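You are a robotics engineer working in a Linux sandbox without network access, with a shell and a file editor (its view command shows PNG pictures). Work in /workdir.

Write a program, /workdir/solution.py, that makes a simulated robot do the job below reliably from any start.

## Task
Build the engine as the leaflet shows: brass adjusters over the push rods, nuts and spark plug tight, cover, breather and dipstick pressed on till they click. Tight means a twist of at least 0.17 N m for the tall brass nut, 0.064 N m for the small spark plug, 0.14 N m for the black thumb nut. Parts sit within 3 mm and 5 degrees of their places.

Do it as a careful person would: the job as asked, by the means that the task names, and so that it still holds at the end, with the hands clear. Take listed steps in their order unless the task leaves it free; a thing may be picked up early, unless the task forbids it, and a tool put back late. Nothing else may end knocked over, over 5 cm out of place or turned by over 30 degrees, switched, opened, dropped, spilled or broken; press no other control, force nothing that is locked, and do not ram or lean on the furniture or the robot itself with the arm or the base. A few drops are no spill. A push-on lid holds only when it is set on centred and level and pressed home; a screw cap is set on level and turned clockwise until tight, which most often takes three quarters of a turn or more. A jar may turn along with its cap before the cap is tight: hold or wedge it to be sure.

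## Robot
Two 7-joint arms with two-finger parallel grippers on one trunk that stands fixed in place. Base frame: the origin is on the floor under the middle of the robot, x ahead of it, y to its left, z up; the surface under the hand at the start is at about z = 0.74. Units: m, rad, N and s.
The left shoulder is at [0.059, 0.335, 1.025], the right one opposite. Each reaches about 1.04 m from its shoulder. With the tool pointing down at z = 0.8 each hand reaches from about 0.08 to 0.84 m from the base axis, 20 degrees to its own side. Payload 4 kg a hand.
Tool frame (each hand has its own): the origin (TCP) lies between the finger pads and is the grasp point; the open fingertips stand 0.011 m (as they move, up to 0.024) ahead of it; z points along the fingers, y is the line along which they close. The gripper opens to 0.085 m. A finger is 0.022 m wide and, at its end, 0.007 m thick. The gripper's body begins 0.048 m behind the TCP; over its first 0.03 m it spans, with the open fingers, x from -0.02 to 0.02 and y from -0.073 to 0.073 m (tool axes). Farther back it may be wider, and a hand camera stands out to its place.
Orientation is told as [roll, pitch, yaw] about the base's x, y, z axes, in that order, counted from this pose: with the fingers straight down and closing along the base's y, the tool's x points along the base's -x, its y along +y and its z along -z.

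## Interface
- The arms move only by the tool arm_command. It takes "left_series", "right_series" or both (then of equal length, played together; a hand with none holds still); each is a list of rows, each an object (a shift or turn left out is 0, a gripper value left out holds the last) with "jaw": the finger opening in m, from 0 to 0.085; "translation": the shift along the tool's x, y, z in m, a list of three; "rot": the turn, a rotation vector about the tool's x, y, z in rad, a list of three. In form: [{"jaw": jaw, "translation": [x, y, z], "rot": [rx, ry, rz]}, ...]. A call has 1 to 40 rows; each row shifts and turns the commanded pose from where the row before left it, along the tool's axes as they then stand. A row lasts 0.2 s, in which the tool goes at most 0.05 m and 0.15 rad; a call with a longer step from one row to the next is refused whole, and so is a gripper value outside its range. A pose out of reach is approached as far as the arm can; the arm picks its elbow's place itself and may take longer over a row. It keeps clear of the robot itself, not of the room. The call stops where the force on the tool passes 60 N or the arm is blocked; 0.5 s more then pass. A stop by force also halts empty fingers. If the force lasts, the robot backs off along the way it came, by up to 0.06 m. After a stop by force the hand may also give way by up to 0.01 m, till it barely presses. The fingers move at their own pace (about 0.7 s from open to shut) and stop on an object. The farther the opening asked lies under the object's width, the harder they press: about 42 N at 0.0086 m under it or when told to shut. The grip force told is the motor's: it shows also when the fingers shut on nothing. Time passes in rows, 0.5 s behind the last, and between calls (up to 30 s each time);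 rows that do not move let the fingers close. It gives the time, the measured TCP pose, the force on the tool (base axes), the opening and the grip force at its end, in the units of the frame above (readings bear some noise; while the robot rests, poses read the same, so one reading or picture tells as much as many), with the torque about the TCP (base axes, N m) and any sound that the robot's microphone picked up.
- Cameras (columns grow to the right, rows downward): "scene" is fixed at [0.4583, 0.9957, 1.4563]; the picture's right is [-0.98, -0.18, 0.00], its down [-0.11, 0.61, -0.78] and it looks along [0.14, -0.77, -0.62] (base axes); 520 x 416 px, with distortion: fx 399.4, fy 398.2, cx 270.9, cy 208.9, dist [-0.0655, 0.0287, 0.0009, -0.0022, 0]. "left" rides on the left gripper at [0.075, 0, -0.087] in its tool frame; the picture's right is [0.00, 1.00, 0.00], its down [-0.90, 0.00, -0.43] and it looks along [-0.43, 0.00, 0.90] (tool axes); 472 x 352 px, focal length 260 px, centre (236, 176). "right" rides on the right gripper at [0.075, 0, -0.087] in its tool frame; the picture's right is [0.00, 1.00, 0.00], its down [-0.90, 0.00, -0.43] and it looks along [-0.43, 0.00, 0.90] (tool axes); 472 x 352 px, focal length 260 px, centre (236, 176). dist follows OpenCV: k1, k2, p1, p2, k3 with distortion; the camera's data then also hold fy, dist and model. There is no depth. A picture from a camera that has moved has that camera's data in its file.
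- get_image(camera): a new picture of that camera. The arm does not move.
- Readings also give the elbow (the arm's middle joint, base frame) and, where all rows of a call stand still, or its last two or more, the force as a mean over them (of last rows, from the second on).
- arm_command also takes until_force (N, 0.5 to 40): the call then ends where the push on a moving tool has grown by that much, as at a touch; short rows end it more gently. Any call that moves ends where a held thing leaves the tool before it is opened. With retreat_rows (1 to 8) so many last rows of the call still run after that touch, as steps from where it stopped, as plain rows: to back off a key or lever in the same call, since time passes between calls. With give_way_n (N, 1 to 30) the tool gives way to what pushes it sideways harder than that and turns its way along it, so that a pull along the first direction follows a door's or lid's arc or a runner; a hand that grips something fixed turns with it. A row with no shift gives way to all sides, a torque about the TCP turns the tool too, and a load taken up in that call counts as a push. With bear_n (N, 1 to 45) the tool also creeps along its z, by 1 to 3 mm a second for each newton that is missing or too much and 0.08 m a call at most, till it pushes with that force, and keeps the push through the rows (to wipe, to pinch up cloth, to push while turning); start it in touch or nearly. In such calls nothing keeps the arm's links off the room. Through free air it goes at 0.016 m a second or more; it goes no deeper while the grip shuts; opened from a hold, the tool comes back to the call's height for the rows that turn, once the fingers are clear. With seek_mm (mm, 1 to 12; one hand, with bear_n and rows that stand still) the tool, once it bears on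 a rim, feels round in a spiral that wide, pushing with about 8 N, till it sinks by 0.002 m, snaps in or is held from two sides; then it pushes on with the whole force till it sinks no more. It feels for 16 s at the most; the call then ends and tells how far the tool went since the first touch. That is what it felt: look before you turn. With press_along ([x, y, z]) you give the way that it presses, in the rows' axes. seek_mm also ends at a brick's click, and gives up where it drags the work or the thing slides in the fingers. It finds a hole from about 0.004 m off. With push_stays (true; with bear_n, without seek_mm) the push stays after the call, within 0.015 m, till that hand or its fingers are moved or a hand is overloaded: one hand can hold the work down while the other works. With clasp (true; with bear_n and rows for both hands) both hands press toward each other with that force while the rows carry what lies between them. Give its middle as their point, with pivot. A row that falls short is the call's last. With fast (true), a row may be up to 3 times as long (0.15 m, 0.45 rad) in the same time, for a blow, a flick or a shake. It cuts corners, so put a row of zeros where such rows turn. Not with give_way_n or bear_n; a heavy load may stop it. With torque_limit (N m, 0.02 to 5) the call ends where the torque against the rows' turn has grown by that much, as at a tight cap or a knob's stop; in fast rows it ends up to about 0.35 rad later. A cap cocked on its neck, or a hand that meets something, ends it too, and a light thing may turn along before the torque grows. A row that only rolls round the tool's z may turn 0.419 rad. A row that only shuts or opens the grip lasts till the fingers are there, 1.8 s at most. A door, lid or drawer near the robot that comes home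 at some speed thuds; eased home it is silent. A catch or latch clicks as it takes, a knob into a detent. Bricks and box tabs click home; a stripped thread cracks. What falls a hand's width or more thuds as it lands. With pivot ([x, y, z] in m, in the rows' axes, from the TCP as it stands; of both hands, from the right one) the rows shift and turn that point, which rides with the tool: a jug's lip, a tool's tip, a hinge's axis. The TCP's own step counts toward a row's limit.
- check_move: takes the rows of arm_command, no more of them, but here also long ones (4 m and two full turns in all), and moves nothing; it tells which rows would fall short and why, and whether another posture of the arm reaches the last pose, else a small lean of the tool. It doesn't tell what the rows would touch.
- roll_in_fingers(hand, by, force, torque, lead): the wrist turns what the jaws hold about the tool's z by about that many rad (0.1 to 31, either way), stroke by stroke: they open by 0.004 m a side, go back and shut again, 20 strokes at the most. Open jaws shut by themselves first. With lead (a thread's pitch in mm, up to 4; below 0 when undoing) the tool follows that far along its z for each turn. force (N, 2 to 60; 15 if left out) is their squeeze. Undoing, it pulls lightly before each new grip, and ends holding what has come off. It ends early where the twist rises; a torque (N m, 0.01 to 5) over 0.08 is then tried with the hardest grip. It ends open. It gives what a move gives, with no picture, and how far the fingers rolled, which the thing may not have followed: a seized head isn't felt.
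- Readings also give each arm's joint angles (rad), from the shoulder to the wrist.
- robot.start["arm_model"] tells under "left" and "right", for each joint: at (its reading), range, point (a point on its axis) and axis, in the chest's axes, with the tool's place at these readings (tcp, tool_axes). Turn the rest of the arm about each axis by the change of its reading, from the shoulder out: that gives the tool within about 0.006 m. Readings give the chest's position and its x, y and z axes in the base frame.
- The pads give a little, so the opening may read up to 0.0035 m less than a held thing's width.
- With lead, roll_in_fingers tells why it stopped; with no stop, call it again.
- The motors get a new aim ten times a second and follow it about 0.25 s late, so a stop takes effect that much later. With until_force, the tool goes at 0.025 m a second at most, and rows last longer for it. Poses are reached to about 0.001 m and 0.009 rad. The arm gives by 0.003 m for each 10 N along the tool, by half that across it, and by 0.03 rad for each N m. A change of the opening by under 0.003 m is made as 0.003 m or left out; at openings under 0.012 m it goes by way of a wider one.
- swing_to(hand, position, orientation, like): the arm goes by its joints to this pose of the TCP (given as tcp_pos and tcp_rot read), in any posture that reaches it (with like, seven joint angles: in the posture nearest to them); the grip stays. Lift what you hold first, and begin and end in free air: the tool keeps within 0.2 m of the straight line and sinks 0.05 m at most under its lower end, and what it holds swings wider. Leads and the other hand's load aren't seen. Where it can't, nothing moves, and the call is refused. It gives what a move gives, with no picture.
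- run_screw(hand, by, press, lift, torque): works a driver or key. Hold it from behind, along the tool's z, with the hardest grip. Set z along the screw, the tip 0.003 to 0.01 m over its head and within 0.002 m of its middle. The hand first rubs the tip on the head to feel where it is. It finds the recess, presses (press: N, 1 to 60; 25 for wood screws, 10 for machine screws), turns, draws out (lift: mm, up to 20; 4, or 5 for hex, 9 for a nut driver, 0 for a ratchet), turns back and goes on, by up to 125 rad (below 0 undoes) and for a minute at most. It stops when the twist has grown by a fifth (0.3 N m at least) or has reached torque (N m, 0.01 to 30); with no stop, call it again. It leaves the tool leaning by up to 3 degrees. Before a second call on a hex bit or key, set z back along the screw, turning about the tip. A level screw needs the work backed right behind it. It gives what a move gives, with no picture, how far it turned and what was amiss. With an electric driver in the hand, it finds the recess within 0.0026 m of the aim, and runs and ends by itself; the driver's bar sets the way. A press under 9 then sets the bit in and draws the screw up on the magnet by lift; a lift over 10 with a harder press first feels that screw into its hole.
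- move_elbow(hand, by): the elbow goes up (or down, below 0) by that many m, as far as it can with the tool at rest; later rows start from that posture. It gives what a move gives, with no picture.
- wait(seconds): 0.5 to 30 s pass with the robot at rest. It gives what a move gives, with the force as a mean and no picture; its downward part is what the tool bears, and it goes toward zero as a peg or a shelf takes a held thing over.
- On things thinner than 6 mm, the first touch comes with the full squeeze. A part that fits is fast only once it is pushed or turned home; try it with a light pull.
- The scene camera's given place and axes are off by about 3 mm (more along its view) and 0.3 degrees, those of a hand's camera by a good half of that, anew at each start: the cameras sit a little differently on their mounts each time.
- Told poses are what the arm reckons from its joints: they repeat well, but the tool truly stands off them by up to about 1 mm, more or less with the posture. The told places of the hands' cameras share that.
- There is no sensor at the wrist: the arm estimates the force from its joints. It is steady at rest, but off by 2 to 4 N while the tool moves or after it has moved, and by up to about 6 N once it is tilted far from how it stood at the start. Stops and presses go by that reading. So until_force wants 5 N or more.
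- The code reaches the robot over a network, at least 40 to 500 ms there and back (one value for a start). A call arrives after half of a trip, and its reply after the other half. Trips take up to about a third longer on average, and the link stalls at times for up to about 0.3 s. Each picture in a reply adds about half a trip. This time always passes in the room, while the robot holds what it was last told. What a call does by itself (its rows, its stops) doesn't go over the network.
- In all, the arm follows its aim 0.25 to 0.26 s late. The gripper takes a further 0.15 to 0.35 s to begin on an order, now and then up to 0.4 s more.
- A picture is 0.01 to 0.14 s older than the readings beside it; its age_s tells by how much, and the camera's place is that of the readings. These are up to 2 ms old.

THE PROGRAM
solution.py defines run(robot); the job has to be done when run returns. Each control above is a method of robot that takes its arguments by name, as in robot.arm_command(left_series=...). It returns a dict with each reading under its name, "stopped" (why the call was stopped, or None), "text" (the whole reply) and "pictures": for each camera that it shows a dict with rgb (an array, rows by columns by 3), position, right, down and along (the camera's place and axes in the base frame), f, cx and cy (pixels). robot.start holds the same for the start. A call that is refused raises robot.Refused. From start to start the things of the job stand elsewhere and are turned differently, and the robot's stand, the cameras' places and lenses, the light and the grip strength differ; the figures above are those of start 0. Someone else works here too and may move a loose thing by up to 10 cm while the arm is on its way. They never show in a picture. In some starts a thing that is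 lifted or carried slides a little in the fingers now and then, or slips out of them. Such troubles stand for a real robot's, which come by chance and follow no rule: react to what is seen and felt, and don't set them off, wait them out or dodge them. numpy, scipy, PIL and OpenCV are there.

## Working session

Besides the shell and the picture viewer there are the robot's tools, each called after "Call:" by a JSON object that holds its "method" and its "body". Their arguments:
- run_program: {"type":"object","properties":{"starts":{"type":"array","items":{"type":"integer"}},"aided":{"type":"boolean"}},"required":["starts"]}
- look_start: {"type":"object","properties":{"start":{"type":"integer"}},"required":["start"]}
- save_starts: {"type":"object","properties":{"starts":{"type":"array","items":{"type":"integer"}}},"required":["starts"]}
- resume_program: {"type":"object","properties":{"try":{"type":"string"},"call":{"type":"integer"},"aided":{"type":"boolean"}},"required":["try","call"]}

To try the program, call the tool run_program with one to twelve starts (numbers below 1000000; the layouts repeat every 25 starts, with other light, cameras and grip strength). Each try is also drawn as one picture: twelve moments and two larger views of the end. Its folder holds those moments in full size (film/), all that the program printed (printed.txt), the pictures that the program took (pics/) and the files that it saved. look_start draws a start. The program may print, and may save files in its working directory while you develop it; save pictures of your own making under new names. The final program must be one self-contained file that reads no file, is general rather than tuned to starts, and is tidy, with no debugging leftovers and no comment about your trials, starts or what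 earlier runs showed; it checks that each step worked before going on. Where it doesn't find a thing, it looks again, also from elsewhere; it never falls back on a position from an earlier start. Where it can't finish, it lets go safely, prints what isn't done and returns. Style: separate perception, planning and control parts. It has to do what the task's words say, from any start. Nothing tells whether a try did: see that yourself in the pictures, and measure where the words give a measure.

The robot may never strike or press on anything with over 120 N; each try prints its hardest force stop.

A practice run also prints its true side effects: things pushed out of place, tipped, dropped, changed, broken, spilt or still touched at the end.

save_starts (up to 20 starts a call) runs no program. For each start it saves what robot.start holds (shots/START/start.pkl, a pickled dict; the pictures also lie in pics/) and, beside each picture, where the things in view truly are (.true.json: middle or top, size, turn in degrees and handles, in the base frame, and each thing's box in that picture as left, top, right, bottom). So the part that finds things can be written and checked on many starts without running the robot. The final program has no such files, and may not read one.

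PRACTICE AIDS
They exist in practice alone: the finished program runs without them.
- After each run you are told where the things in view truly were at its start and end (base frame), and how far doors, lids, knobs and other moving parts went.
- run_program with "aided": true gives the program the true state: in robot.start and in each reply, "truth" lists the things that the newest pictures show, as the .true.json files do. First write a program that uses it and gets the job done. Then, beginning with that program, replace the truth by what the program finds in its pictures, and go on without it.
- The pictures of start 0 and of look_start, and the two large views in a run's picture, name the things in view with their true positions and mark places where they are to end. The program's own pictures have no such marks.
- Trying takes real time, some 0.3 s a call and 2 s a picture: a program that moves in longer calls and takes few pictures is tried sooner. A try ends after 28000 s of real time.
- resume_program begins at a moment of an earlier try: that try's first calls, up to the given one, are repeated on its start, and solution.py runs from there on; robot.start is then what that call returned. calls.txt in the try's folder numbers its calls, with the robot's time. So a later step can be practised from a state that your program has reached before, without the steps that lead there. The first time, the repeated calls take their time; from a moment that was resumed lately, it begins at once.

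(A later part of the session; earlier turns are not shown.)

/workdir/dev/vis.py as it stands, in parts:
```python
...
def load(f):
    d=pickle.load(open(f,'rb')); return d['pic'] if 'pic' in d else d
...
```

```bash
cd /workdir && cat src/25_gripper.py src/30_parts.py src/40_vision.py
```

```text
# --- The gripper, in the tool's frame ---

ALONG_Y = turn(x=math.pi / 2)  # for solids that lie on their side: their z runs along -y
BOTH_FINGERS = (ALONG_Y, turn(z=math.pi) @ ALONG_Y)
FULLY_OPEN = 0.085
CAMERA_AXES = (turn(y=-25.49 * DEG) @ turn(z=math.pi / 2))[:3, :3]
CAMERA_MOUNT = {"left": pose((0.0739, 0.0002, -0.0884), CAMERA_AXES),
                "right": pose((0.0754, 0.0013, -0.0870), CAMERA_AXES)}
OPEN_PADS = Shape(*[solid for frame in BOTH_FINGERS for solid in (
    Solid((-10.9, 10.9), (-35, 10.5), (42.7, 44.2), 2.5, frame=frame),
    Solid((-10.9, 10.9), (-35, 10.5), (44.2, 49.5), 2.5, frame=frame, edges="ts"),
    Solid((-14, 14), (-60, -24.5), (42, 72), frame=frame, edges=""))], spacing=1.0)


def fingertip(opening):
    """How far the fingertips stand ahead of the TCP; they advance on an arc as they close."""
    return math.sqrt(0.0575 ** 2 - (opening / 2 - 0.0056) ** 2) - 0.0335


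# --- The kit. A part's frame has its origin under the middle of its bore or axis, and lies
# --- parallel to the engine's once the part is fitted: z up, the push rods toward -x.

TABLE = 0.74
STUDS = [(x, y) for x in (30, -30) for y in (40, -40)]
VALVE_LINES = (10.5, -10.5)


def flange(zs, **looks):
    return Solid((-60, 46), (-52, 52), zs, 8, **looks)


def flange_holes(z, colour=None):
    return [hole(6.5, z, x, y, colour) for x, y in STUDS]


def window(z, colour=None):
    return Solid((-51.3, -34.7), (-18.2, 18.2), (z, z), 3, colour, "t")


def gasket(colour):
    return Shape(flange((0, 1.5), colour=colour, edges="t"), hole(41.3, 1.5), window(1.5),
                 *flange_holes(1.5), spacing=2.5)


CRANKCASE = Shape(
    Solid((-79, 70), (-143, 124), (0, 6), colour="red", edges="tb"),
    Solid((-68, 58), (-62, 62), (6, 70), 14, "metal", ""),
    Solid((-54, 54), (-128, -50), (6, 46), 12, "metal", ""),
    flange((70, 80), colour="metal", edges="t"),
    rod(40.5, (80, 117), colour="metal", edges="ts"),
    rod(73.5, (-101.7, -77.7), 0, 46.7, colour="black", frame=ALONG_Y),
    rod(20, (-110, -62), 0, 46.7, edges="", frame=ALONG_Y),
    rod(19.8, (46, 94.7), -32, -108, edges="ts"), hole(10.7, 94.7, -32, -108),
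    rod(18, (46, 68), 30, -108, edges="ts"), rod(9.6, (68, 80), 30, -108, edges=""),
    *[hole(10.7, 80, -43, y) for y in VALVE_LINES],
    *[rod(5.5, (80, 177), x, y, edges="ts") for x, y in STUDS], spacing=3)
FOLLOWER = Shape(rod(10.8, (0, 28), colour="metal"), rod(11.6, (10.5, 13), colour="black", edges="tb"), spacing=1)
BASE_GASKET = gasket("yellow")
HEAD_GASKET = gasket("copper")
BARREL = Shape(flange((0, 56), colour="black", edges="t"), hole(41.3, 56), hole(44.5, 56), window(56),
               *flange_holes(56), spacing=2.5)
HEAD = Shape(flange((0, 26), colour="metal", edges="t"), *flange_holes(26, "black"), hole(10, 26, 30, 0, "black"),
             Solid((-58, 14), (-24, 24), (26, 34), 4, "metal", ""),
             Solid((-55, 11), (-21, 21), (34, 42), 3, "metal", "t"),
             Solid((-52.5, 8.5), (-18.5, 18.5), (42, 42), edges="t"),
             rod(5.5, (42, 69), -22, 0, edges="ts"), spacing=2.5)
NUT = Shape(rod(14, (0, 17), colour="yellow"), rod(22, (17, 30), colour="yellow"), spacing=1.2)
SPARK_PLUG = Shape(rod(10, (0, 10), edges="bs"), rod(17, (10, 21), colour="metal", edges="s"),
                   rod(13, (21, 57), colour="white", edges="ts"), rod(6, (57, 66), edges="ts"))
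PUSH_ROD = Shape(rod(5.5, (0, 92), colour="metal"))
ROCKER = Shape(Solid((-8, 8), (-6.6, 6.6), (0, 30), 1.5, "metal", "t"), hole(6, 30),
               *[Solid((-24.8, 23.3), (y - 3.5, y + 3.5), (20, 27), colour="black", edges="t") for y in VALVE_LINES],
               *[rod(7.5, (27, 29), -21, y, colour="yellow", edges="t") for y in VALVE_LINES], spacing=1.2)
THUMB_NUT = Shape(rod(21, (0, 14), colour="black"), spacing=1.2)
COVER = Shape(Solid((-36, 36), (-24, 24), (0, 44), 4, "red"), spacing=2)
DIPSTICK = Shape(rod(5, (0, 35), colour="metal", edges="s"), rod(11, (35, 43), colour="black", edges="bs"),
                 rod(20, (43, 64), colour="yellow"), spacing=1.2)
BREATHER = Shape(rod(18, (0, 8), colour="black", edges="bs"), rod(28, (8, 26), colour="blue", edges="bs"),
                 rod(29, (26, 29), colour="metal", edges="t"), spacing=1.2)


# =============================================================================
# Perception: pictures, and fitting shapes to their edges.
# =============================================================================

class Picture:
    """A picture with its camera's pose. screens are the things known to block the view."""

    def __init__(self, data, correction=np.eye(4), screens=()):
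        axes = np.column_stack([data["right"], data["down"], data["along"]])
        self.stand_at(pose(data["position"], Rotation.from_matrix(axes).as_matrix()) @ correction)
        self.focal = data["f"]
        self.centre = np.array([data["cx"], data["cy"]]) - 0.5
        self.rgb = np.asarray(data["rgb"], np.float32)
        self.size = np.array(self.rgb.shape[1::-1])
        self.tones = cv2.GaussianBlur(np.log(self.rgb + 25), (0, 0), 0.5)
        self.screens = list(screens)

    def stand_at(self, camera):
        self.camera, self.eye, self.to_camera = camera, camera[:3, 3], inverse(camera)

    def project(self, points):
        local = apply(self.to_camera, points)
        return local[..., :2] / np.maximum(local[..., 2:], 1e-3) * self.focal + self.centre

    def on_level(self, pixels, z):
        """Where the rays through these pixels come to this height."""
        flat = (np.asarray(pixels, float) - self.centre) / self.focal
        rays = np.concatenate([flat, np.ones_like(flat[..., :1])], -1) @ self.camera[:3, :3].T
        return self.eye + rays * (z - self.eye[2]) / np.minimum(rays[..., 2:], -1e-3)

    def shows(self, points, border=3):
        pixels = self.project(points)
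        shown = ((pixels > border) & (pixels < self.size - 1 - border)).all(1)
        for screen in self.screens:
            shown[shown] = ~screen.hides(points[shown], self.eye)
        return shown

    def outline(self, shape, place):
        """The edge points of the shape that show, with their pixels and normals in the picture."""
        points, tangents = shape.visible_edges(apply(inverse(place), self.eye))
        shown = self.shows(apply(place, points))
        points, tangents = points[shown], tangents[shown]
        pixels = self.project(apply(place, points))
        runs = unit(self.project(apply(place, points + 0.1 * MM * tangents)) - pixels)
        return points, pixels, runs[:, ::-1] * [1, -1]

    @cached_property
    def edge_maps(self):
        """For each of twelve normals, how clearly an edge runs across it at each pixel."""
        across, down = (cv2.Scharr(self.tones, cv2.CV_32F, *d) / 32 for d in ((1, 0), (0, 1)))
        xx, xy, yy = ((a * b).sum(2) for a, b in ((across, across), (across, down), (down, down)))
        angles = np.arange(12) * math.pi / 6
        maps = [((xx - yy) * math.cos(a) + 2 * xy * math.sin(a)) / (xx + yy + 0.06 ** 2) for a in angles]
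        return np.array([cv2.GaussianBlur(m, (0, 0), 0.8) for m in maps])

    def look_up(self, maps, layers, points):
        """The maps' values, each point in its own layer, where the points fall."""
        pixels = np.clip(np.rint(self.project(points)), 0, self.size - 1).astype(int)
        return maps[layers, pixels[..., 1], pixels[..., 0]]

    def edge_scores(self, shape, place, shifts):
        """How well the shape's edges lie on the picture's after each of the shifts."""
        points, _, normals = self.outline(shape, place)
        if len(points) < 8:
            return np.zeros(len(shifts))
        some = slice(None, None, math.ceil(len(points) / 160))
        layers = np.rint(np.arctan2(normals[some, 1], normals[some, 0]) * 12 / math.pi).astype(int) % 12
        return self.look_up(self.edge_maps, layers, apply(place, points[some]) + shifts[:, None]).mean(1)

    def nearest_edges(self, pixels, normals, reach):
        """For each pixel, how far along its normal an edge lies, and how clear that is (0 to 1)."""
        steps = np.arange(-2 * math.ceil(reach) - 2, 2 * math.ceil(reach) + 3) / 2
        lines = pixels[:, None] + steps[:, None] * normals[:, None]
        aside = normals[:, None, ::-1] * [1, -1]
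        profiles = sum(sample(self.tones, lines + k * aside) for k in (-0.8, 0, 0.8)) / 3
        slopes = np.linalg.norm(profiles[:, 2:] - profiles[:, :-2], axis=2)
        before, here, after = slopes[:, :-2], slopes[:, 1:-1], slopes[:, 2:]
        clarity = np.where((here >= before) & (here > after), here ** 2 / (here ** 2 + 0.12 ** 2), 0)
        offsets = steps[2:-2] + 0.25 * (after - before) / np.maximum(2 * here - before - after, 1e-6)
        best = np.argmax(clarity * np.sqrt(here) * np.exp(-(steps[2:-2] / reach) ** 2), 1)
        rows = np.arange(len(pixels))
        return np.clip(offsets[rows, best], -reach - 1, reach + 1), clarity[rows, best]


def sample(image, pixels):
    """The image's values at an array (rows by columns by 2) of pixels."""
    return cv2.remap(image, pixels.astype(np.float32), None, cv2.INTER_LINEAR,
                     borderMode=cv2.BORDER_REPLICATE)


@dataclass
class Fit:
    pose: np.ndarray
    support: float  # the share of the shape's edges that the pictures show where expected
    points: int


def fit(shape, guess, pictures, freedom, about=None, reaches=(4, 3, 2, 1.5, 1.5)):
    """Moves the shape from the guess until its edges lie on those of the pictures.

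    freedom is the spread allowed in three shifts and three turns, in the axes of about
    (by default the base's, at the shape's middle); 0 holds that one fixed.
    """
    about = shift(*apply(guess, shape.middle)) if about is None else about
    held, spread = inverse(about) @ guess, np.array(freedom, float)
    basis = np.diag(spread)[spread > 0]

    def placed(values):
        twist = values @ basis
        return about @ shift(*twist[:3]) @ turn(*twist[3:]) @ held

    def measure(values, reach):
        slopes, offsets, clarity = [np.zeros((0, len(basis)))], [np.zeros(0)], [np.zeros(0)]
        for picture in pictures:
            points, pixels, normals = picture.outline(shape, placed(values))
            if len(points):
                moved = [picture.project(apply(placed(values + 0.01 * nudge), points)) - pixels
                         for nudge in np.eye(len(basis))]
                slopes.append(np.sum(np.array(moved) * normals, 2).T / 0.01)
                found = picture.nearest_edges(pixels, normals, reach)
                offsets.append(found[0])
                clarity.append(found[1])
        return np.vstack(slopes), np.concatenate(offsets), np.concatenate(clarity)

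    values = np.zeros(len(basis))
    for reach in reaches:
        slopes, offsets, clarity = measure(values, reach)
        step = np.zeros(len(basis))
        for _ in range(4):
            weights = clarity / (1 + ((offsets - slopes @ step) / (0.4 * reach)) ** 2) ** 2
            step = np.linalg.solve(slopes.T * weights @ slopes + np.eye(len(basis)),
                                   slopes.T @ (weights * offsets) - values)
        values = values + step
    _, offsets, clarity = measure(values, 1.5)
    support = np.sum(clarity * np.exp(-offsets ** 2)) / max(len(offsets), 1)
    return Fit(placed(values), float(support), len(offsets))


def grid(spans, step, axes=np.eye(3)):
    """Shifts on a grid that reaches this far to both sides along each of the axes."""
    lines = [np.arange(-round(span / step), round(span / step) + 1) * step for span in spans]
    return np.array(list(itertools.product(*lines))) @ axes[:, :len(spans)].T


def calibrate(side, shots):
    """How a hand's camera truly sits on its mount, from where the open fingers show in it."""
    pictures = []
    for shot in shots:
        picture = Picture(shot)
        picture.stand_at(CAMERA_MOUNT[side])
        pictures.append(picture)
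    shifts = grid([7 * MM] * 3, 0.7 * MM)
    scores = sum(picture.edge_scores(OPEN_PADS, np.eye(4), shifts) for picture in pictures)
    found = fit(OPEN_PADS, shift(*shifts[np.argmax(scores)]), pictures, [20 * MM] * 3 + [0.003] * 3,
                reaches=(2, 1.5, 1.5, 1.5))
    return inverse(CAMERA_MOUNT[side]) @ inverse(found.pose) @ CAMERA_MOUNT[side], found.support
```

```bash
cd /workdir && cat src/50_kinematics.py src/70_control.py dev/util.py
```

```text
# =============================================================================
# Planning: what the arms can reach.
# =============================================================================

class Kinematics:
    """One arm as shoulder, elbow and wrist, with the elbow free to swivel about their line."""

    LIMITS = np.array([3.05, 2.19, 3.05, 2.53, 3.05, 2.04, 3.05])
    UPPER_ARM, FOREARM, HAND = 0.4208, 0.3143, 0.309

    def __init__(self, start, side):
        chest = np.array(start["chest position"])
        points = np.array(start["arm_model"][side]["point"]) + chest
        self.shoulder = np.array([points[0, 0], points[0, 1], points[1, 2]])
        self.outward = 1 if side == "left" else -1
        self.signs = np.array([-1, 1, 1, 1, 1, 1, 1] if side == "left" else [1, 1, -1, 1, -1, 1, -1])

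    def _triangle(self, tools):
        wrist = tools[:, :3, 3] - self.HAND * tools[:, :3, 2]
        span = np.linalg.norm(wrist - self.shoulder, axis=1)
        along = (wrist - self.shoulder) / span[:, None]
        upward = unit(UP - along * along[:, 2:])
        return wrist, span, along, upward, self.outward * np.cross(upward, along)

    def swivel(self, tool, elbow):
        """How far the elbow leans outward from its highest place."""
        _, _, _, upward, sideways = self._triangle(tool[None])
        arm = elbow - self.shoulder
        return math.atan2(arm @ sideways[0], arm @ upward[0])

    def solve(self, tools, swivel=0.3):
        """Joint angles, reach to spare, elbow and wrist for each of the tool poses."""
        tools = np.asarray(tools).reshape(-1, 4, 4)
        wrist, span, along, upward, sideways = self._triangle(tools)
        spare = self.UPPER_ARM + self.FOREARM - span
        span = np.clip(span, 0.15, self.UPPER_ARM + self.FOREARM - 0.001)
        foot = (self.UPPER_ARM ** 2 - self.FOREARM ** 2 + span ** 2) / (2 * span)
        height = np.sqrt(self.UPPER_ARM ** 2 - foot ** 2)
        out = math.cos(swivel) * upward + math.sin(swivel) * sideways
        upper = along * foot[:, None] + out * height[:, None]
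        fore = unit(along * span[:, None] - upper)
        hinge = unit(np.cross(upper, fore))
        hand = np.stack([np.cross(hinge, fore), hinge, fore], 1) @ tools[:, :3, :3]
        heading = np.arctan2(upper[:, 1], upper[:, 0])
        level = np.stack([-np.sin(heading), np.cos(heading), 0 * heading], 1)
        angles = np.stack([
            heading,
            np.arccos(np.clip(unit(upper)[:, 2], -1, 1)),
            np.arctan2(np.sum(np.cross(level, hinge) * unit(upper), 1), np.sum(level * hinge, 1)),
            np.arccos(np.clip(np.sum(unit(upper) * fore, 1), -1, 1)),
            np.arctan2(hand[:, 1, 2], hand[:, 0, 2]),
            np.arccos(np.clip(hand[:, 2, 2], -1, 1)),
            np.arctan2(-hand[:, 2, 1], hand[:, 2, 0])], 1)
        return angles * self.signs, spare, self.shoulder + upper, wrist

    def ease(self, tools, roll_matters=True):
        """From 1 (comfortable) down to 0 (at the arm's limits) and below, for each tool pose."""
        angles, spare, _, _ = self.solve(tools)
        room = self.LIMITS - np.abs(angles)
        terms = [(spare - 0.008) / 0.04, (room[:, 3] - 0.1) / 0.3, (room[:, 4] - 0.7) / 0.6,
                 (room[:, 5] - 0.05) / 0.2, (angles[:, 5] - 0.3) / 0.3]
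        if roll_matters:
            terms.append((room[:, 6] - 0.2) / 0.5)
        return np.minimum(np.min(terms, 0), 1.0)

    def unwound(self, start, roll, end):
        """The extra turns for glide that keep the last joint, now at roll, off its stops."""
        best = []
        for turns in (0, 1, -1):
            poses = [start] + glide(start, end, extra_turns=turns)
            rolls = np.unwrap(self.solve(poses)[0][:, 6])
            rolls += roll - rolls[0]
            best.append((max(np.abs(rolls[1:]).max(), self.LIMITS[6] - 0.1), len(poses), turns))
        return min(best)[2]


# =============================================================================
# Control: one arm with its gripper and camera.
# =============================================================================

class Hand:
    """Moves one tool through poses of the base frame and keeps its latest readings."""

    ROWS_PER_CALL = 40

    def __init__(self, robot, side):
        self.robot, self.side = robot, side
        self.kinematics = Kinematics(robot.start, side)
        self.read(robot.start)
        self.aim = self.pose.copy()
        self.jaw = self.opening

    def read(self, reply):
        def reading(name):
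            return np.array(reply[f"{self.side}_{name}"], float)
        self.reply = reply
        facing = Rotation.from_euler("xyz", reading("tcp_rot")).as_matrix()
        self.pose = pose(reading("tcp_pos"), facing) @ FINGERS_DOWN
        self.force = reading("contact_force")
        self.opening = float(reading("grip_width"))
        self.joints = reading("joint angles")
        self.elbow = reading("elbow")
        return reply

    def call(self, control, **arguments):
        """One of the robot's own skills; it leaves the aim where the tool then stands."""
        reply = self.read(getattr(self.robot, control)(hand=self.side, **arguments))
        self.aim = self.pose.copy()
        return reply

    def rows(self, poses, jaw=None):
        rows, last = [], self.aim
        for target in poses:
            step = inverse(last) @ target
            rows.append({"translation": step[:3, 3].tolist(), "rot": rotation_vector(step).tolist()})
            last = target
        if jaw is not None:
            rows[0]["jaw"] = self.jaw = float(np.clip(jaw, 0, 0.085))
        return rows

    def send(self, poses, jaw=None, **options):
        """One call through these poses. True if it ran to its end and the tool followed."""
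        series = {f"{self.side}_series": self.rows(poses, jaw)}
        self.read(self.robot.arm_command(**series, **options))
        distance, angle = gap(poses[-1], self.pose)
        followed = not self.reply["stopped"] and distance < 3 * MM and angle < 0.03
        self.aim = poses[-1].copy() if followed else self.pose.copy()
        return followed

    def follow(self, poses, jaw=None):
        """Goes through free air along these poses and comes to rest at the last."""
        poses = list(poses) + [poses[-1]]
        calls = math.ceil(len(poses) / self.ROWS_PER_CALL)
        for part in np.array_split(np.array(poses), calls):
            if not self.send(list(part), jaw):
                distance, angle = gap(part[-1], self.pose)
                if self.reply["stopped"] or distance > 15 * MM or angle > 0.1:
                    raise Trouble(f"the {self.side} arm fell short: {self.reply['stopped']}")
                self.send(glide(self.aim, part[-1]) + [part[-1]])
            jaw = None

    def move(self, *targets, jaw=None, step=0.045):
        """Straight from target to target, rolling the way that the wrist allows."""
        poses, last, roll = [], self.aim, self.joints[6]
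        for target in targets:
            turns = self.kinematics.unwound(last, roll, target)
            leg = glide(last, target, step, extra_turns=turns)
            rolls = np.unwrap(self.kinematics.solve([last] + leg)[0][:, 6])
            poses, last, roll = poses + leg, target, roll + rolls[-1] - rolls[0]
        self.follow(poses, jaw)

    def trim(self, target, tolerance=0.4 * MM, tries=3):
        """Works off the small error that is left after a move."""
        for _ in range(tries):
            distance, angle = gap(self.pose, target)
            if distance < tolerance and angle < 0.006:
                break
            error = inverse(self.pose) @ target
            goal = self.aim @ pose(0.8 * error[:3, 3]) @ turn(*0.8 * rotation_vector(error))
            self.send(glide(self.aim, goal) + [goal])
        self.aim = target.copy() if gap(self.pose, target)[0] < 2 * tolerance else self.pose.copy()

    def grip(self, jaw):
        aim = self.aim
        self.send([aim], jaw)
        return self.opening

import pickle
CAM={'left':np.array([.0739,.0002,-.0884]),'right':np.array([.0754,.0013,-.087])}
CAMA=np.array([-.4303,0,.9027])
def lookpose(h,t,d,yaw,pitch):
    T=tool_pose((0,0,0),yaw*DEG,pitch*DEG)
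    return shift(*(np.array(t)-T[:3,:3]@(CAMA*d+CAM[h.side])))@T
def snap(h,name,side=None):
    o=h.robot.get_image(camera=side or h.side); p=o['pictures'][side or h.side]
    pickle.dump({'pic':p,'T':h.pose,'w':h.opening,'truth':o.get('truth'),'o':{k:v for k,v in o.items() if k not in('pictures','arm_model')}},open(name+'.pkl','wb')); return p
def st(h,tag=''):
    o=h.reply
    extra=[l for l in o['text'].split('\n') if not l.startswith(('left_','right_','chest','t:'))]
    print(tag,h.side[0],(h.pose[:3,3]*1e3).round(1),'F',h.force,'w %.1f'%(h.opening*1e3),'g',o[h.side+'_grasp_force'],'t',o['t'],'|',[e[:260] for e in extra if 'joints allow' not in e])
def hop(h,T,z=.97,**k):
    h.move(at_height(h.aim,max(z,h.aim[2,3])),at_height(T,max(z,T[2,3])),T,**k)

CORR={'left':shift(.66e-3,-3.25e-3,.35e-3)@turn(.5e-3,-1.5e-3,-1e-3),'right':shift(-2.56e-3,-1.47e-3,-1.82e-3)@turn(-1.83e-3,1.8e-3,.7e-3)}
E0=shift(.57,.1,.74)
def fingers_screen(h):
    w=h.opening*500; t=fingertip(h.opening)*1e3
    return Thing(Shape(*[s for fr in BOTH_FINGERS for s in (Solid((-11.5,11.5),(t-38,t+.5),(w-.3,w+7.5),frame=fr),Solid((-8,8),(t-40,t-6),(w+6,w+14),frame=fr),Solid((-19,19),(-80,t-37),(w,w+30),frame=fr))],spacing=50),h.pose)
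def pic(h,name):
    d=snap(h,name); return Picture(d,CORR[h.side],[fingers_screen(h)])
def ps(T): return '%s rot %s'%((T[:3,3]*1e3).round(1),(rotation_vector(T)/DEG).round(1))
def locate(h,shape,T,name,yaw,pitch=10,d=.19,free=(3e-3,3e-3,0,0,0,.05),z=.97):
    hop(h,lookpose(h,apply(T,shape.middle),d,yaw,pitch),z=z,jaw=.085); p=pic(h,name)
    sh=grid([.004,.004],.0007); T=shift(*sh[np.argmax(p.edge_scores(shape,T,sh))])@T
    f=fit(shape,T,[p],free,reaches=(3,2,1.5,1.5)); print(name,ps(f.pose),round(f.support,2)); return f.pose
def inhand(h,shape,G,name):
    p=pic(h,name); T=h.pose@inverse(G)
    f=fit(shape,T,[p],(2e-3,.5e-3,2e-3,.02,.03,.01),about=h.pose@shift(z=.015),reaches=(3,2,1.5,1.5)); print(name,'moved in hand',ps(inverse(h.pose)@f.pose@G),round(f.support,2),f.points); return inverse(f.pose)@h.pose
def touch(h,depth,force=6,step=.001,**k):
    n=int(min(40,math.ceil(depth/step))); a=h.aim
    return h.send([shift(z=-depth*(i+1)/n)@a for i in range(n)],until_force=force,**k)
def grasp(x,y,tipz,yaw,w,pitch=0):
    """tool pose in the part frame: fingertips at tipz (mm) when closed on width w"""
    return tool_pose((x*MM,y*MM,tipz*MM),yaw*DEG,pitch*DEG)@shift(z=-fingertip(w*MM))
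def pick(h,T,w,pre=14,squeeze=10,z=.97):
    hop(h,shift(z=.035)@T,z=z,jaw=(w+pre)*MM); h.move(T,step=.015); h.trim(T); h.grip(max(0,w-squeeze)*MM); st(h,'grip')
    got=h.pose.copy(); h.move(shift(z=.03)@T,step=.01); return got
def truth(h,name):
    for c in (h.side,'scene'):
        o=h.robot.get_image(camera=c)
        t=[(t['centre'],t['yaw'],t['tilt']) for t in o.get('truth',[]) if name in t['name']]
        if t: print('TRUTH',name,t); return
def hands(robot):
    if 'arm_model' not in robot.start or 'chest position' not in robot.start or 'left_tcp_pos' not in robot.start:
        o=robot.wait(seconds=.5); s=pickle.load(open('/workdir/shots/0/start.pkl','rb'))
        robot.start={**s,**o,'arm_model':s['arm_model']}
    return Hand(robot,'left'),Hand(robot,'right')
def peck(h,mouth,probe=.004,clear=.6,spread=.8,tries=25,force=5):
    ax=np.arange(-30,31)*.1; X,Y=np.meshgrid(ax,ax,indexing='ij'); belief=np.exp(-(X**2+Y**2)/2/spread**2)
    for k in range(tries):
        i=np.unravel_index(np.argmax(ndimage.gaussian_filter(belief,5)),X.shape)
        T=shift(X[i]*MM,Y[i]*MM,.002)@mouth
        h.send(glide(h.aim,at_height(h.aim,max(T[2,3],h.aim[2,3])),.004)+[T,T]) if k else h.move(T,step=.008)
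        touch(h,.002+probe,force,.001); e=(h.pose[:3,3]-mouth[:3,3])*1e3
        print(' peck',k,e.round(1),end='')
        if e[2]<-probe*650: print(); return h.aim
        belief*=1-.85*np.exp(-(np.hypot(X-e[0],Y-e[1])/clear)**4)
    raise Trouble('no way in')
def place(h,shape,G,seat,name,above,force=6,z=.99,extra=.004,look=True,step=.002,probe=.004):
    """above: height of the part over its seat at which the way in begins"""
    hop(h,shift(z=above+.012)@seat@G,z=z)
    if look: G=inhand(h,shape,G,name+'h')
    peck(h,shift(z=above)@seat@G,probe)
    left=(h.aim@inverse(G))[2,3]-seat[2,3]+extra
    while left>1e-4:
        d=min(left,40*step); left-=d
        if not touch(h,d,force,step): break
    print(name,'at',ps(inverse(seat)@h.pose@inverse(G)),h.force)
    return G
def cal(robot,start=25):
    s=pickle.load(open(f'/workdir/shots/{start}/start.pkl','rb'))
    for side in ('left','right'): CORR[side],_=calibrate(side,[s['pictures'][side]])
def weigh(h):
    h.read(h.robot.wait(seconds=1)); print('weight',h.force,h.reply[h.side+'_wrist_torque'])
def tposes(robot,name,dx=0,cams=('scene',)):
    out=[]
    for c in cams:
        for t in robot.get_image(camera=c).get('truth',[]):
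            if name in t['name']: out.append(shift(t['centre'][0],t['centre'][1],t['foot_top_z'][0])@turn(z=(t['yaw']+90)*DEG)@shift(x=dx*MM))
    return out
def relocate(h,shape,name,dx,gy,**k):
    for _ in range(3):
        P=tposes(h.robot,name,dx)[0]; Q=locate(h,shape,P,name,gy+yaw_of(P)/DEG,**k)
        if gap(P,tposes(h.robot,name,dx)[0])[0]<.002: return Q
def lying(h,shape,x,y,r,mid,name,yaw=0):
    hop(h,lookpose(h,(x,y,.74+r),.17,yaw*1.,15),jaw=.085); p=pic(h,name); sh=grid([.005,.005],.001); c=[]
    for a in range(0,360,10):
        T=shift(x,y,.74+r)@turn(z=a*DEG)@turn(y=-90*DEG)@shift(z=-mid); s=p.edge_scores(shape,T,sh); c.append((s.max(),shift(*sh[s.argmax()])@T))
    f=max((fit(shape,T,[p],(2e-3,2e-3,0,0,0,.2)) for _,T in sorted(c,key=lambda c:-c[0])[:4]),key=lambda f:f.support)
    print(name,(apply(f.pose,shape.middle)*1e3).round(1),'axis',f.pose[:3,2].round(2),round(f.support,2)); return f.pose
def standup(h,P,spot,yaw,pitch=55):
    G=tool_pose((0,0,.0235),0,pitch*DEG)@shift(z=.004-fingertip(.022)); T=P@G
    print('ease',h.kinematics.ease([T]))
    hop(h,T@shift(z=-.04),jaw=.034,z=.9); h.move(T,step=.012); h.grip(.01); st(h,'grip'); G=inverse(P)@h.pose
    h.move(shift(z=.08)@T,step=.02)
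    Q=shift(*spot,.74)@turn(z=yaw*DEG); print('ease',h.kinematics.ease([Q@G]))
    h.move(shift(z=.08)@Q@G); G=inhand(h,NUT,G,'nuth'); h.move(shift(z=.003)@Q@G,step=.015); touch(h,.006,5); print('down',ps(h.pose@inverse(G)))
    h.grip(.034); h.move(h.aim@shift(z=-.04),step=.012); h.move(at_height(h.aim,.9)); return Q
def zof(h,name):
    for c in (h.side,'scene'):
        t=[(t['centre'],t['foot_top_z'],t['yaw'],t['tilt']) for t in h.robot.get_image(camera=c).get('truth',[]) if name in t['name'] and abs(t['centre'][0]-.56)<.07 and abs(t["centre"][1]-.06)<.1]
        if t: print('TRUTH',name,t); return
def views(h,name,c,d=.15,z=.9,vs=((-60,20),(-150,10),(-240,0),(-10,-20),(-100,-25))):
    for k,(yaw,pitch) in enumerate(vs):
        T=lookpose(h,c,d,yaw,pitch)
        if h.kinematics.ease([T,at_height(T,max(z,T[2,3]))]).min()>0: hop(h,T,z=z,jaw=.085); snap(h,f'{name}_{k}')
def press(h,x,y,top,yaw,name,force=30):
    T=tool_pose((x,y,top),yaw*DEG)@shift(z=-fingertip(0)); hop(h,shift(z=.006)@T,z=top+.05,jaw=0)
    touch(h,.012,5); st(h,'touch %.1f'%((h.pose[2,3]-T[2,3])*1e3))
    for f in (10,20,30,40):
        h.send([h.aim]*5,bear_n=f); st(h,'bear %d %.1f'%(f,(h.pose[2,3]-T[2,3])*1e3)); zof(h,name)
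        if 'heard' in h.reply['text']: print([k for k in h.reply if not k.startswith(('left','right','chest'))]); break
    a=h.aim; h.send([shift(z=.02*k)@a for k in (1,2,3,3)]); st(h,'off'); zof(h,name)
```

```bash
cd /workdir && cat dev/vis.py dev/tools.py dev/ba.py; cat listtruth.py; ls shots shots/0 shots/0/pics; ls runs
```

```text
import pickle,numpy as np,cv2,json,glob,os
from PIL import Image
def load(f):
    d=pickle.load(open(f,'rb')); return d['pic'] if 'pic' in d else d
def loadpng(f):
    p={k:(np.array(v) if isinstance(v,list) else v) for k,v in json.load(open(f[:-4]+'.json')).items()}
    p['rgb']=np.array(Image.open(f).convert('RGB')); return p
def proj(p,P):
    d=np.asarray(P,float)-p['position']; z=d@p['along']
    return np.stack([p['cx']+p['f']*(d@p['right'])/z,p['cy']+p['f']*(d@p['down'])/z],-1)
def ray(p,u,v):
    return p['right']*(u-p['cx'])/p['f']+p['down']*(v-p['cy'])/p['f']+p['along']
def onz(p,u,v,z):
    d=ray(p,u,v); return p['position']+d*(z-p['position'][2])/d[2]
def sheet(ims,cols,scale=1,out='/tmp/s.png',interp=cv2.INTER_CUBIC,labels=None):
    ims=[cv2.resize(i,None,fx=scale,fy=scale,interpolation=interp) if scale!=1 else i.copy() for i in ims]
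    h=max(i.shape[0] for i in ims); w=max(i.shape[1] for i in ims); rows=(len(ims)+cols-1)//cols
    W=np.zeros((h*rows,w*cols,3),np.uint8)
    for k,i in enumerate(ims):
        if i.ndim==2: i=np.dstack([i]*3)
        i=np.ascontiguousarray(i)
        if labels: cv2.putText(i,str(labels[k]),(3,14),0,.45,(255,255,0),1,cv2.LINE_AA)
        W[k//cols*h:k//cols*h+i.shape[0],k%cols*w:k%cols*w+i.shape[1]]=i
    Image.fromarray(W).save(out)
def tri(obs):
    A=np.zeros((3,3));b=np.zeros(3)
    for p,(u,v) in obs:
        d=ray(p,u,v); d=d/np.linalg.norm(d); M=np.eye(3)-np.outer(d,d); A+=M; b+=M@p['position']
    P=np.linalg.solve(A,b)
    return P,[np.round(proj(p,P)-uv,1) for p,uv in obs]
def ortho(p,c,z,half,res=.0005,grid=None):
    n=int(round(2*half/res)); a=(np.arange(n)+.5)*res-half
    X,Y=np.meshgrid(c[0]-a,c[1]-a,indexing='ij')
    uv=proj(p,np.stack([X,Y,np.full_like(X,z)],-1)).astype(np.float32)
    im=cv2.remap(p['rgb'],uv[...,0],uv[...,1],cv2.INTER_CUBIC)
    if grid:
        for k in np.arange(-np.floor(half/grid),np.floor(half/grid)+1):
            i=int(round((half+k*grid)/res-.5))
            if 0<=i<n:
                im[i,::3]=(0,255,255) if k else (255,0,255); im[::3,i]=(0,255,255) if k else (255,0,255)
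    return im
def plane(p,o,ex,ey,xr,yr,res=.00025,grid=.01,gain=1.):
    """view of plane o+x*ex+y*ey; x to the right, y up; grid labels in mm"""
    xs=np.arange(xr[0],xr[1],res); ys=np.arange(yr[1],yr[0],-res)
    X,Y=np.meshgrid(xs,ys)
    uv=proj(p,np.array(o)+X[...,None]*np.array(ex)+Y[...,None]*np.array(ey)).astype(np.float32)
    im=cv2.remap(p['rgb'],uv[...,0],uv[...,1],cv2.INTER_CUBIC)
    if gain!=1: im=(255*(im/255.)**(1/gain)).astype(np.uint8)
    if grid:
        for k in np.arange(np.ceil(xr[0]/grid),xr[1]/grid):
            i=int(round((k*grid-xr[0])/res))
            if i<im.shape[1]:
                im[::4,i]=(0,255,255) if k else (255,0,255); cv2.putText(im,'%d'%round(k*grid*1e3),(i+1,im.shape[0]-3),0,.33,(255,255,0),1,cv2.LINE_AA)
        for k in np.arange(np.ceil(yr[0]/grid),yr[1]/grid):
            i=int(round((yr[1]-k*grid)/res))
            if i<im.shape[0]:
                im[i,::4]=(0,255,255) if k else (255,0,255); cv2.putText(im,'%d'%round(k*grid*1e3),(1,i-1),0,.33,(255,255,0),1,cv2.LINE_AA)
    return im
import sys,glob,pickle; sys.path.insert(0,'/workdir/dev')
from vis import sheet, load, loadpng, plane
def loadsrc(g,upto='99'):
    exec(compile(''.join(open(f).read() for f in sorted(glob.glob('/workdir/src/*.py')) if f.split('/')[-1][:2]<=upto),'src','exec'),g)
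import numpy as np,cv2
def overlay(pic,items,scale=3,pad=12,box=None,gamma=1.):
    pts=[pic.outline(s,T)[1] for s,T in items]
    a=np.vstack(pts)
    if box is None:
        if len(a)==0: a=np.array([[0,0],pic.size])
        x0,y0=np.maximum(a.min(0)-pad,0).astype(int); x1,y1=np.minimum(a.max(0)+pad,pic.size).astype(int)
    else: x0,y0,x1,y1=box
    im=(255*(pic.rgb[y0:y1,x0:x1]/255)**(1/gamma)).astype(np.uint8)
    if scale>50: scale=scale/max(im.shape[:2])
    im=cv2.resize(im,None,fx=scale,fy=scale,interpolation=cv2.INTER_CUBIC)
    for k,p in enumerate(pts):
        for u,v in p: cv2.circle(im,(int(((u-x0+.5)*scale-.5)*16),int(((v-y0+.5)*scale-.5)*16)),16,[(255,0,255),(0,255,255),(255,255,0)][k%3],-1,cv2.LINE_AA,4)
    return im
import sys; sys.path.insert(0,'/workdir/dev')
from tools import *
loadsrc(globals(),'40')
from scipy.optimize import least_squares
np.set_printoptions(suppress=True,linewidth=200)
CAM={'left':np.array([.0739,.0002,-.0884]),'right':np.array([.0754,.0013,-.087])}
_a=math.atan2(.4303,.9027); _N=np.array([[0,1,0],[-np.cos(_a),0,-np.sin(_a)],[-np.sin(_a),0,np.cos(_a)]]).T
def toolof(d,side): return Picture(d).camera@inverse(pose(CAM[side],_N))
def screen(d,side): return Thing(Shape(Solid((-14,14),(40,75),(-60,14)),Solid((-14,14),(-75,-40),(-60,14)),spacing=50),toolof(d,side))
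def ba(views,params,build,init={},reaches=(5,4,3,2,2,1.5,1.5),fk=(.5e-3,1e-3)):
    """views: list of (data,side,camkey). params: {name:(init,sigma)}. build(p,view index,tool)-> list of (solid list,pose,key,occluded by fingers)"""
    names=list(params); p0=np.array([params[n][0] for n in names],float); sg=np.array([params[n][1] for n in names],float)
    cams=sorted({v[2] for v in views}); n=len(names); x=np.zeros(n+6*len(cams)+6*len(views))
    for c,v in init.items():
        k=n+6*cams.index(c); x[k:k+6]=np.array(v)/[2,2,2,4,4,4]
    def P(x): return dict(zip(names,p0+sg*x[:n]))
    def C(x,i): k=n+6*cams.index(views[i][2]); return shift(*x[k:k+3]*2e-3)@turn(*x[k+3:k+6]*4e-3)
    def F(x,i): k=n+6*len(cams)+6*i; return shift(*x[k:k+3]*fk[0])@turn(*x[k+3:k+6]*fk[1])
    tools=[toolof(v[0],v[1]) for v in views]
    def pic(x,i):
        p=PICS[i]; p.camera=tools[i]@F(x,i)@pose(CAM[views[i][1]],_N)@C(x,i); p.eye=p.camera[:3,3]; p.to_camera=inverse(p.camera); return p
    PICS=[Picture(v[0]) for v in views]
    for reach in reaches:
        H=np.eye(len(x)); g=-x.copy(); stats=[]
        for i in range(len(views)):
            p=pic(x,i); items=build(P(x),i,tools[i]@F(x,i))
            alts=[build(P(x+.02*np.eye(len(x))[k]),i,tools[i]@F(x,i)) for k in range(n)]
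            for j,(solids,T,key,occ) in enumerate(items):
                p=pic(x,i); p.screens=[screen(views[i][0],views[i][1])] if occ else []
                sh=Shape(*solids,spacing=1.5)
                for m,s in enumerate(solids):
                    if not s.edges: continue
                    one=Shape(s,spacing=1.5); p=pic(x,i)
                    pts,px,nr=p.outline(one,T)
                    ok=~sh.hides(pts,apply(inverse(T),p.eye)); pts,px,nr=pts[ok],px[ok],nr[ok]
                    if len(pts)==0: continue
                    o,c=p.nearest_edges(px,nr,reach); J=np.zeros((len(pts),len(x))); loc=apply(s.to_local,pts)
                    for k in range(n):
                        s2=alts[k][j][0][m]; sc=np.where(s.half>0,s2.half/np.maximum(s.half,1e-9),1)
                        J[:,k]=np.sum((p.project(apply(alts[k][j][1]@s2.frame,loc*sc))-px)*nr,1)/.02
                    for k in list(range(n+6*cams.index(views[i][2]),n+6*cams.index(views[i][2])+6))+(list(range(n+6*len(cams)+6*i,n+6*len(cams)+6*i+6)) if occ else []):
                        J[:,k]=np.sum((pic(x+.02*np.eye(len(x))[k],i).project(apply(T,pts))-px)*nr,1)/.02
                    w=c/(1+(o/(.4*reach))**2)**2; H+=J.T*w@J; g+=J.T@(w*o); stats.append(np.c_[o,c])
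        x=x+np.linalg.solve(H,g)
    sd=np.sqrt(np.diag(np.linalg.inv(H))); S=np.vstack(stats)
    print(' '.join('%s=%.2f(%.2f)'%(k,v,s) for (k,v),s in zip(P(x).items(),sd[:n]*sg)))
    print('median |res|',np.median(abs(S[S[:,1]>.5,0])).round(3))
    for c in cams:
        k=n+6*cams.index(c); print(c,(x[k:k+3]*2).round(2),(x[k+3:k+6]*4).round(2))
    print('fk rms mm',np.sqrt(np.mean((x[n+6*len(cams):].reshape(-1,6)*np.repeat(fk,3)*1e3)**2,0)).round(2))
    out=[]
    for i in range(len(views)):
        p=pic(x,i); p.screens=[]; out.append((p,[(Shape(*it[0]),it[1]) for it in build(P(x),i,tools[i]@F(x,i))]))
    return P(x),out
SIDEWAYS=turn(x=math.pi/2)  # local z -> -y, local y -> z
def pads(p,w=85.1):
    h=w/2+p['pw']; out=[]
    for fr in (SIDEWAYS,turn(z=math.pi)@SIDEWAYS):
        out+=[Solid((-p['px'],p['px']),(p['tip']-45,p['tip']),(h,h+p['pb']),2.5,frame=fr,edges='tbs'),Solid((-p['px'],p['px']),(p['tip']-45,p['tip']),(h+p['pb'],h+p['pt']),2.5,frame=fr,edges='ts'),Solid((-14,14),(-60,p['tip']-35),(h-.5,h+30),frame=fr,edges='')]
    return out
PADP={'pw':(0,.5),'px':(11,.5),'tip':(10.5,1),'pt':(7.3,.5),'pb':(1.3,.3)}
import json,sys,pickle
for s in sys.argv[1:]:
    things={}
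    for c in ['scene','left','right']:
        for t in json.load(open(f'shots/{s}/pics/000_{c}.true.json'))['things']:
            things[(t['name'],tuple(t['centre']))]=t
    st=pickle.load(open(f'shots/{s}/start.pkl','rb'))
    print('== start',s,'scene cam',st['pictures']['scene']['position'],st['pictures']['scene']['f'],st['pictures']['left']['f'],st['pictures']['right']['f'], st['chest position'])
    for k in sorted(things):
        t=things[k]
        print('  ',t['name'],t['centre'],t['size'],t['yaw'],t['tilt'],t['foot_top_z'],{a:b for a,b in t.items() if a not in('name','centre','size','yaw','tilt','foot_top_z','box')} or '')
shots:
0
1
10
11
2
25
3
4
5
6
7
8
9

shots/0:
pics
start.pkl

shots/0/pics:
000_left.json
000_left.png
000_left.true.json
000_right.json
000_right.png
000_right.true.json
000_scene.json
000_scene.png
000_scene.true.json
002_start1
003_start0
004_start0
005_start0
006_start0
007_start0
008_start0
009_start0
010_start0
011_start0
012_start25
012_start50
012_start75
014_start25
015_start25
016_start25
017_start25
018_start25
019_start25
020_start25
021_start25
022_start25
023_start25
024_start25
025_start25
026_start25
027_start25
028_start25
029_start25
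030_start25
031_start25
032_start25
```

View /workdir/start0/pics/000_scene.png

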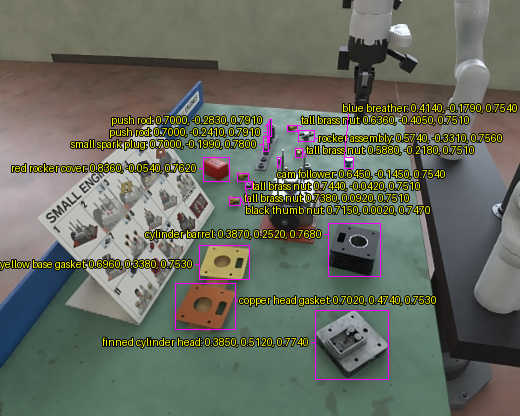

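```bash
cd /workdir && python listtruth.py 0 | cut -c1-200; cat shots/0/pics/000_scene.true.json | head -c 1500; cat > /tmp/plot.py <<'E'
import json,pickle,numpy as np,cv2
from PIL import Image
ims=[]
for s in range(12):
    things={}
    for c in ['scene','left','right']:
        for t in json.load(open(f'/workdir/shots/{s}/pics/000_{c}.true.json'))['things']:
            things[(t['name'],tuple(t['centre']))]=t
    im=np.full((330,480,3),255,np.uint8)
    def px(x,y): return (int(260-y*380),int(400-x*380))
    for x in np.arange(.2,1.05,.1): cv2.line(im,px(x,.7),px(x,-.6),(225,225,225))
    for y in np.arange(-.5,.7,.1): cv2.line(im,px(.2,y),px(1.05,y),(225,225,225) if abs(y)>.01 else (150,150,150))
    for t in things.values():
        x,y,z=t['centre']; a=np.radians(t['yaw']); sx,sy=t['size'][:2]
        R=np.array([[np.cos(a),-np.sin(a)],[np.sin(a),np.cos(a)]])
        P=np.array([[sx,sy],[-sx,sy],[-sx,-sy],[sx,-sy]])/2@R.T+[x,y]
        cv2.polylines(im,[np.array([px(*p) for p in P])],True,(200,0,0))
        n=t['name'].split(); cv2.putText(im,(n[-1][:3] if 'thumb' not in t['name'] else 'thu'),px(x,y),0,.33,(0,0,200),1,cv2.LINE_AA)
    cv2.putText(im,str(s),(3,14),0,.5,(0,0,0)); ims.append(im)
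W=np.vstack([np.hstack(ims[i:i+3]) for i in range(0,12,3)])
Image.fromarray(W).save('/tmp/s.png')
E
python /tmp/plot.py
```

```text
== start 0 scene cam [0.4583 0.9957 1.4563] 399.4 260.3 260.3 [0.0, -0.0001, 1.0247]
   black thumb nut [0.715, 0.002, 0.747] [0.021, 0.021, 0.014] -7.0 0 [0.74, 0.754] 
   blue breather [0.414, -0.179, 0.754] [0.029, 0.029, 0.029] -19.0 0 [0.74, 0.769] 
   cam follower [0.645, -0.145, 0.754] [0.012, 0.012, 0.028] 8.0 0 [0.74, 0.768] 
   copper head gasket [0.702, 0.474, 0.753] [0.104, 0.106, 0.002] -94.0 0 [0.752, 0.753] 
   cylinder barrel [0.387, 0.252, 0.768] [0.104, 0.106, 0.056] 81.0 0 [0.74, 0.796] 
   finned cylinder head [0.385, 0.512, 0.774] [0.104, 0.106, 0.069] 133.0 0 [0.74, 0.809] 
   push rod [0.7, -0.283, 0.791] [0.006, 0.006, 0.092] -90.0 0 [0.745, 0.837] 
   push rod [0.7, -0.241, 0.791] [0.006, 0.006, 0.092] -90.0 0 [0.745, 0.837] 
   red rocker cover [0.836, -0.054, 0.762] [0.048, 0.072, 0.044] 60.0 0 [0.74, 0.784] 
   rocker assembly [0.574, -0.331, 0.756] [0.029, 0.049, 0.032] -54.0 0 [0.74, 0.772] 
   small spark plug [0.7, -0.199, 0.78] [0.018, 0.016, 0.066] -90.0 0 [0.747, 0.813] 
   tall brass nut [0.588, -0.218, 0.751] [0.022, 0.022, 0.03] 94.0 90 [0.74, 0.762] 
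   tall brass nut [0.636, -0.405, 0.751] [0.022, 0.022, 0.03] -138.0 90 [0.74, 0.762] 
   tall brass nut [0.738, 0.092, 0.751] [0.022, 0.022, 0.03] -175.0 90 [0.74, 0.762] 
   tall brass nut [0.744, -0.042, 0.751] [0.022, 0.022, 0.03] -145.0 90 [0.74, 0.762] 
   yellow base gasket [0.696, 0.338, 0.753] [0.104, 0.106, 0.002] -87.0 0 [0.752, 0.753] 
{"time_s": 0.0, "things": [{"name": "cam follower", "centre": [0.645, -0.145, 0.754], "size": [0.012, 0.012, 0.028], "yaw": 8.0, "tilt": 0, "foot_top_z": [0.74, 0.768], "box": [277, 157, 280, 166]}, {"name": "push rod", "centre": [0.7, -0.241, 0.791], "size": [0.006, 0.006, 0.092], "yaw": -90.0, "tilt": 0, "foot_top_z": [0.745, 0.837], "box": [267, 124, 269, 142]}, {"name": "push rod", "centre": [0.7, -0.283, 0.791], "size": [0.006, 0.006, 0.092], "yaw": -90.0, "tilt": 0, "foot_top_z": [0.745, 0.837], "box": [269, 119, 271, 136]}, {"name": "yellow base gasket", "centre": [0.696, 0.338, 0.753], "size": [0.104, 0.106, 0.002], "yaw": -87.0, "tilt": 0, "foot_top_z": [0.752, 0.753], "box": [199, 245, 249, 279]}, {"name": "cylinder barrel", "centre": [0.387, 0.252, 0.768], "size": [0.104, 0.106, 0.056], "yaw": 81.0, "tilt": 0, "foot_top_z": [0.74, 0.796], "box": [328, 223, 380, 276]}, {"name": "copper head gasket", "centre": [0.702, 0.474, 0.753], "size": [0.104, 0.106, 0.002], "yaw": -94.0, "tilt": 0, "foot_top_z": [0.752, 0.753], "box": [175, 283, 235, 329]}, {"name": "finned cylinder head", "centre": [0.385, 0.512, 0.774], "size": [0.104, 0.106, 0.069], "yaw": 133.0, "tilt": 0, "foot_top_z": [0.74, 0.809], "box": [315, 310, 388, 379]}, {"name": "rocker assembly", "centre": [0.574, -0.331, 0.756], "size": [0.029, 0.049, 0.032], "yaw": -54.0, "tilt": 0, "foot_top_z": [0.74, 0.772], "box": [298, 130, 314, 141]}, {"name": "tall brass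 nut", "centre": [0.588, -0.218, 0.751], "size": [
```

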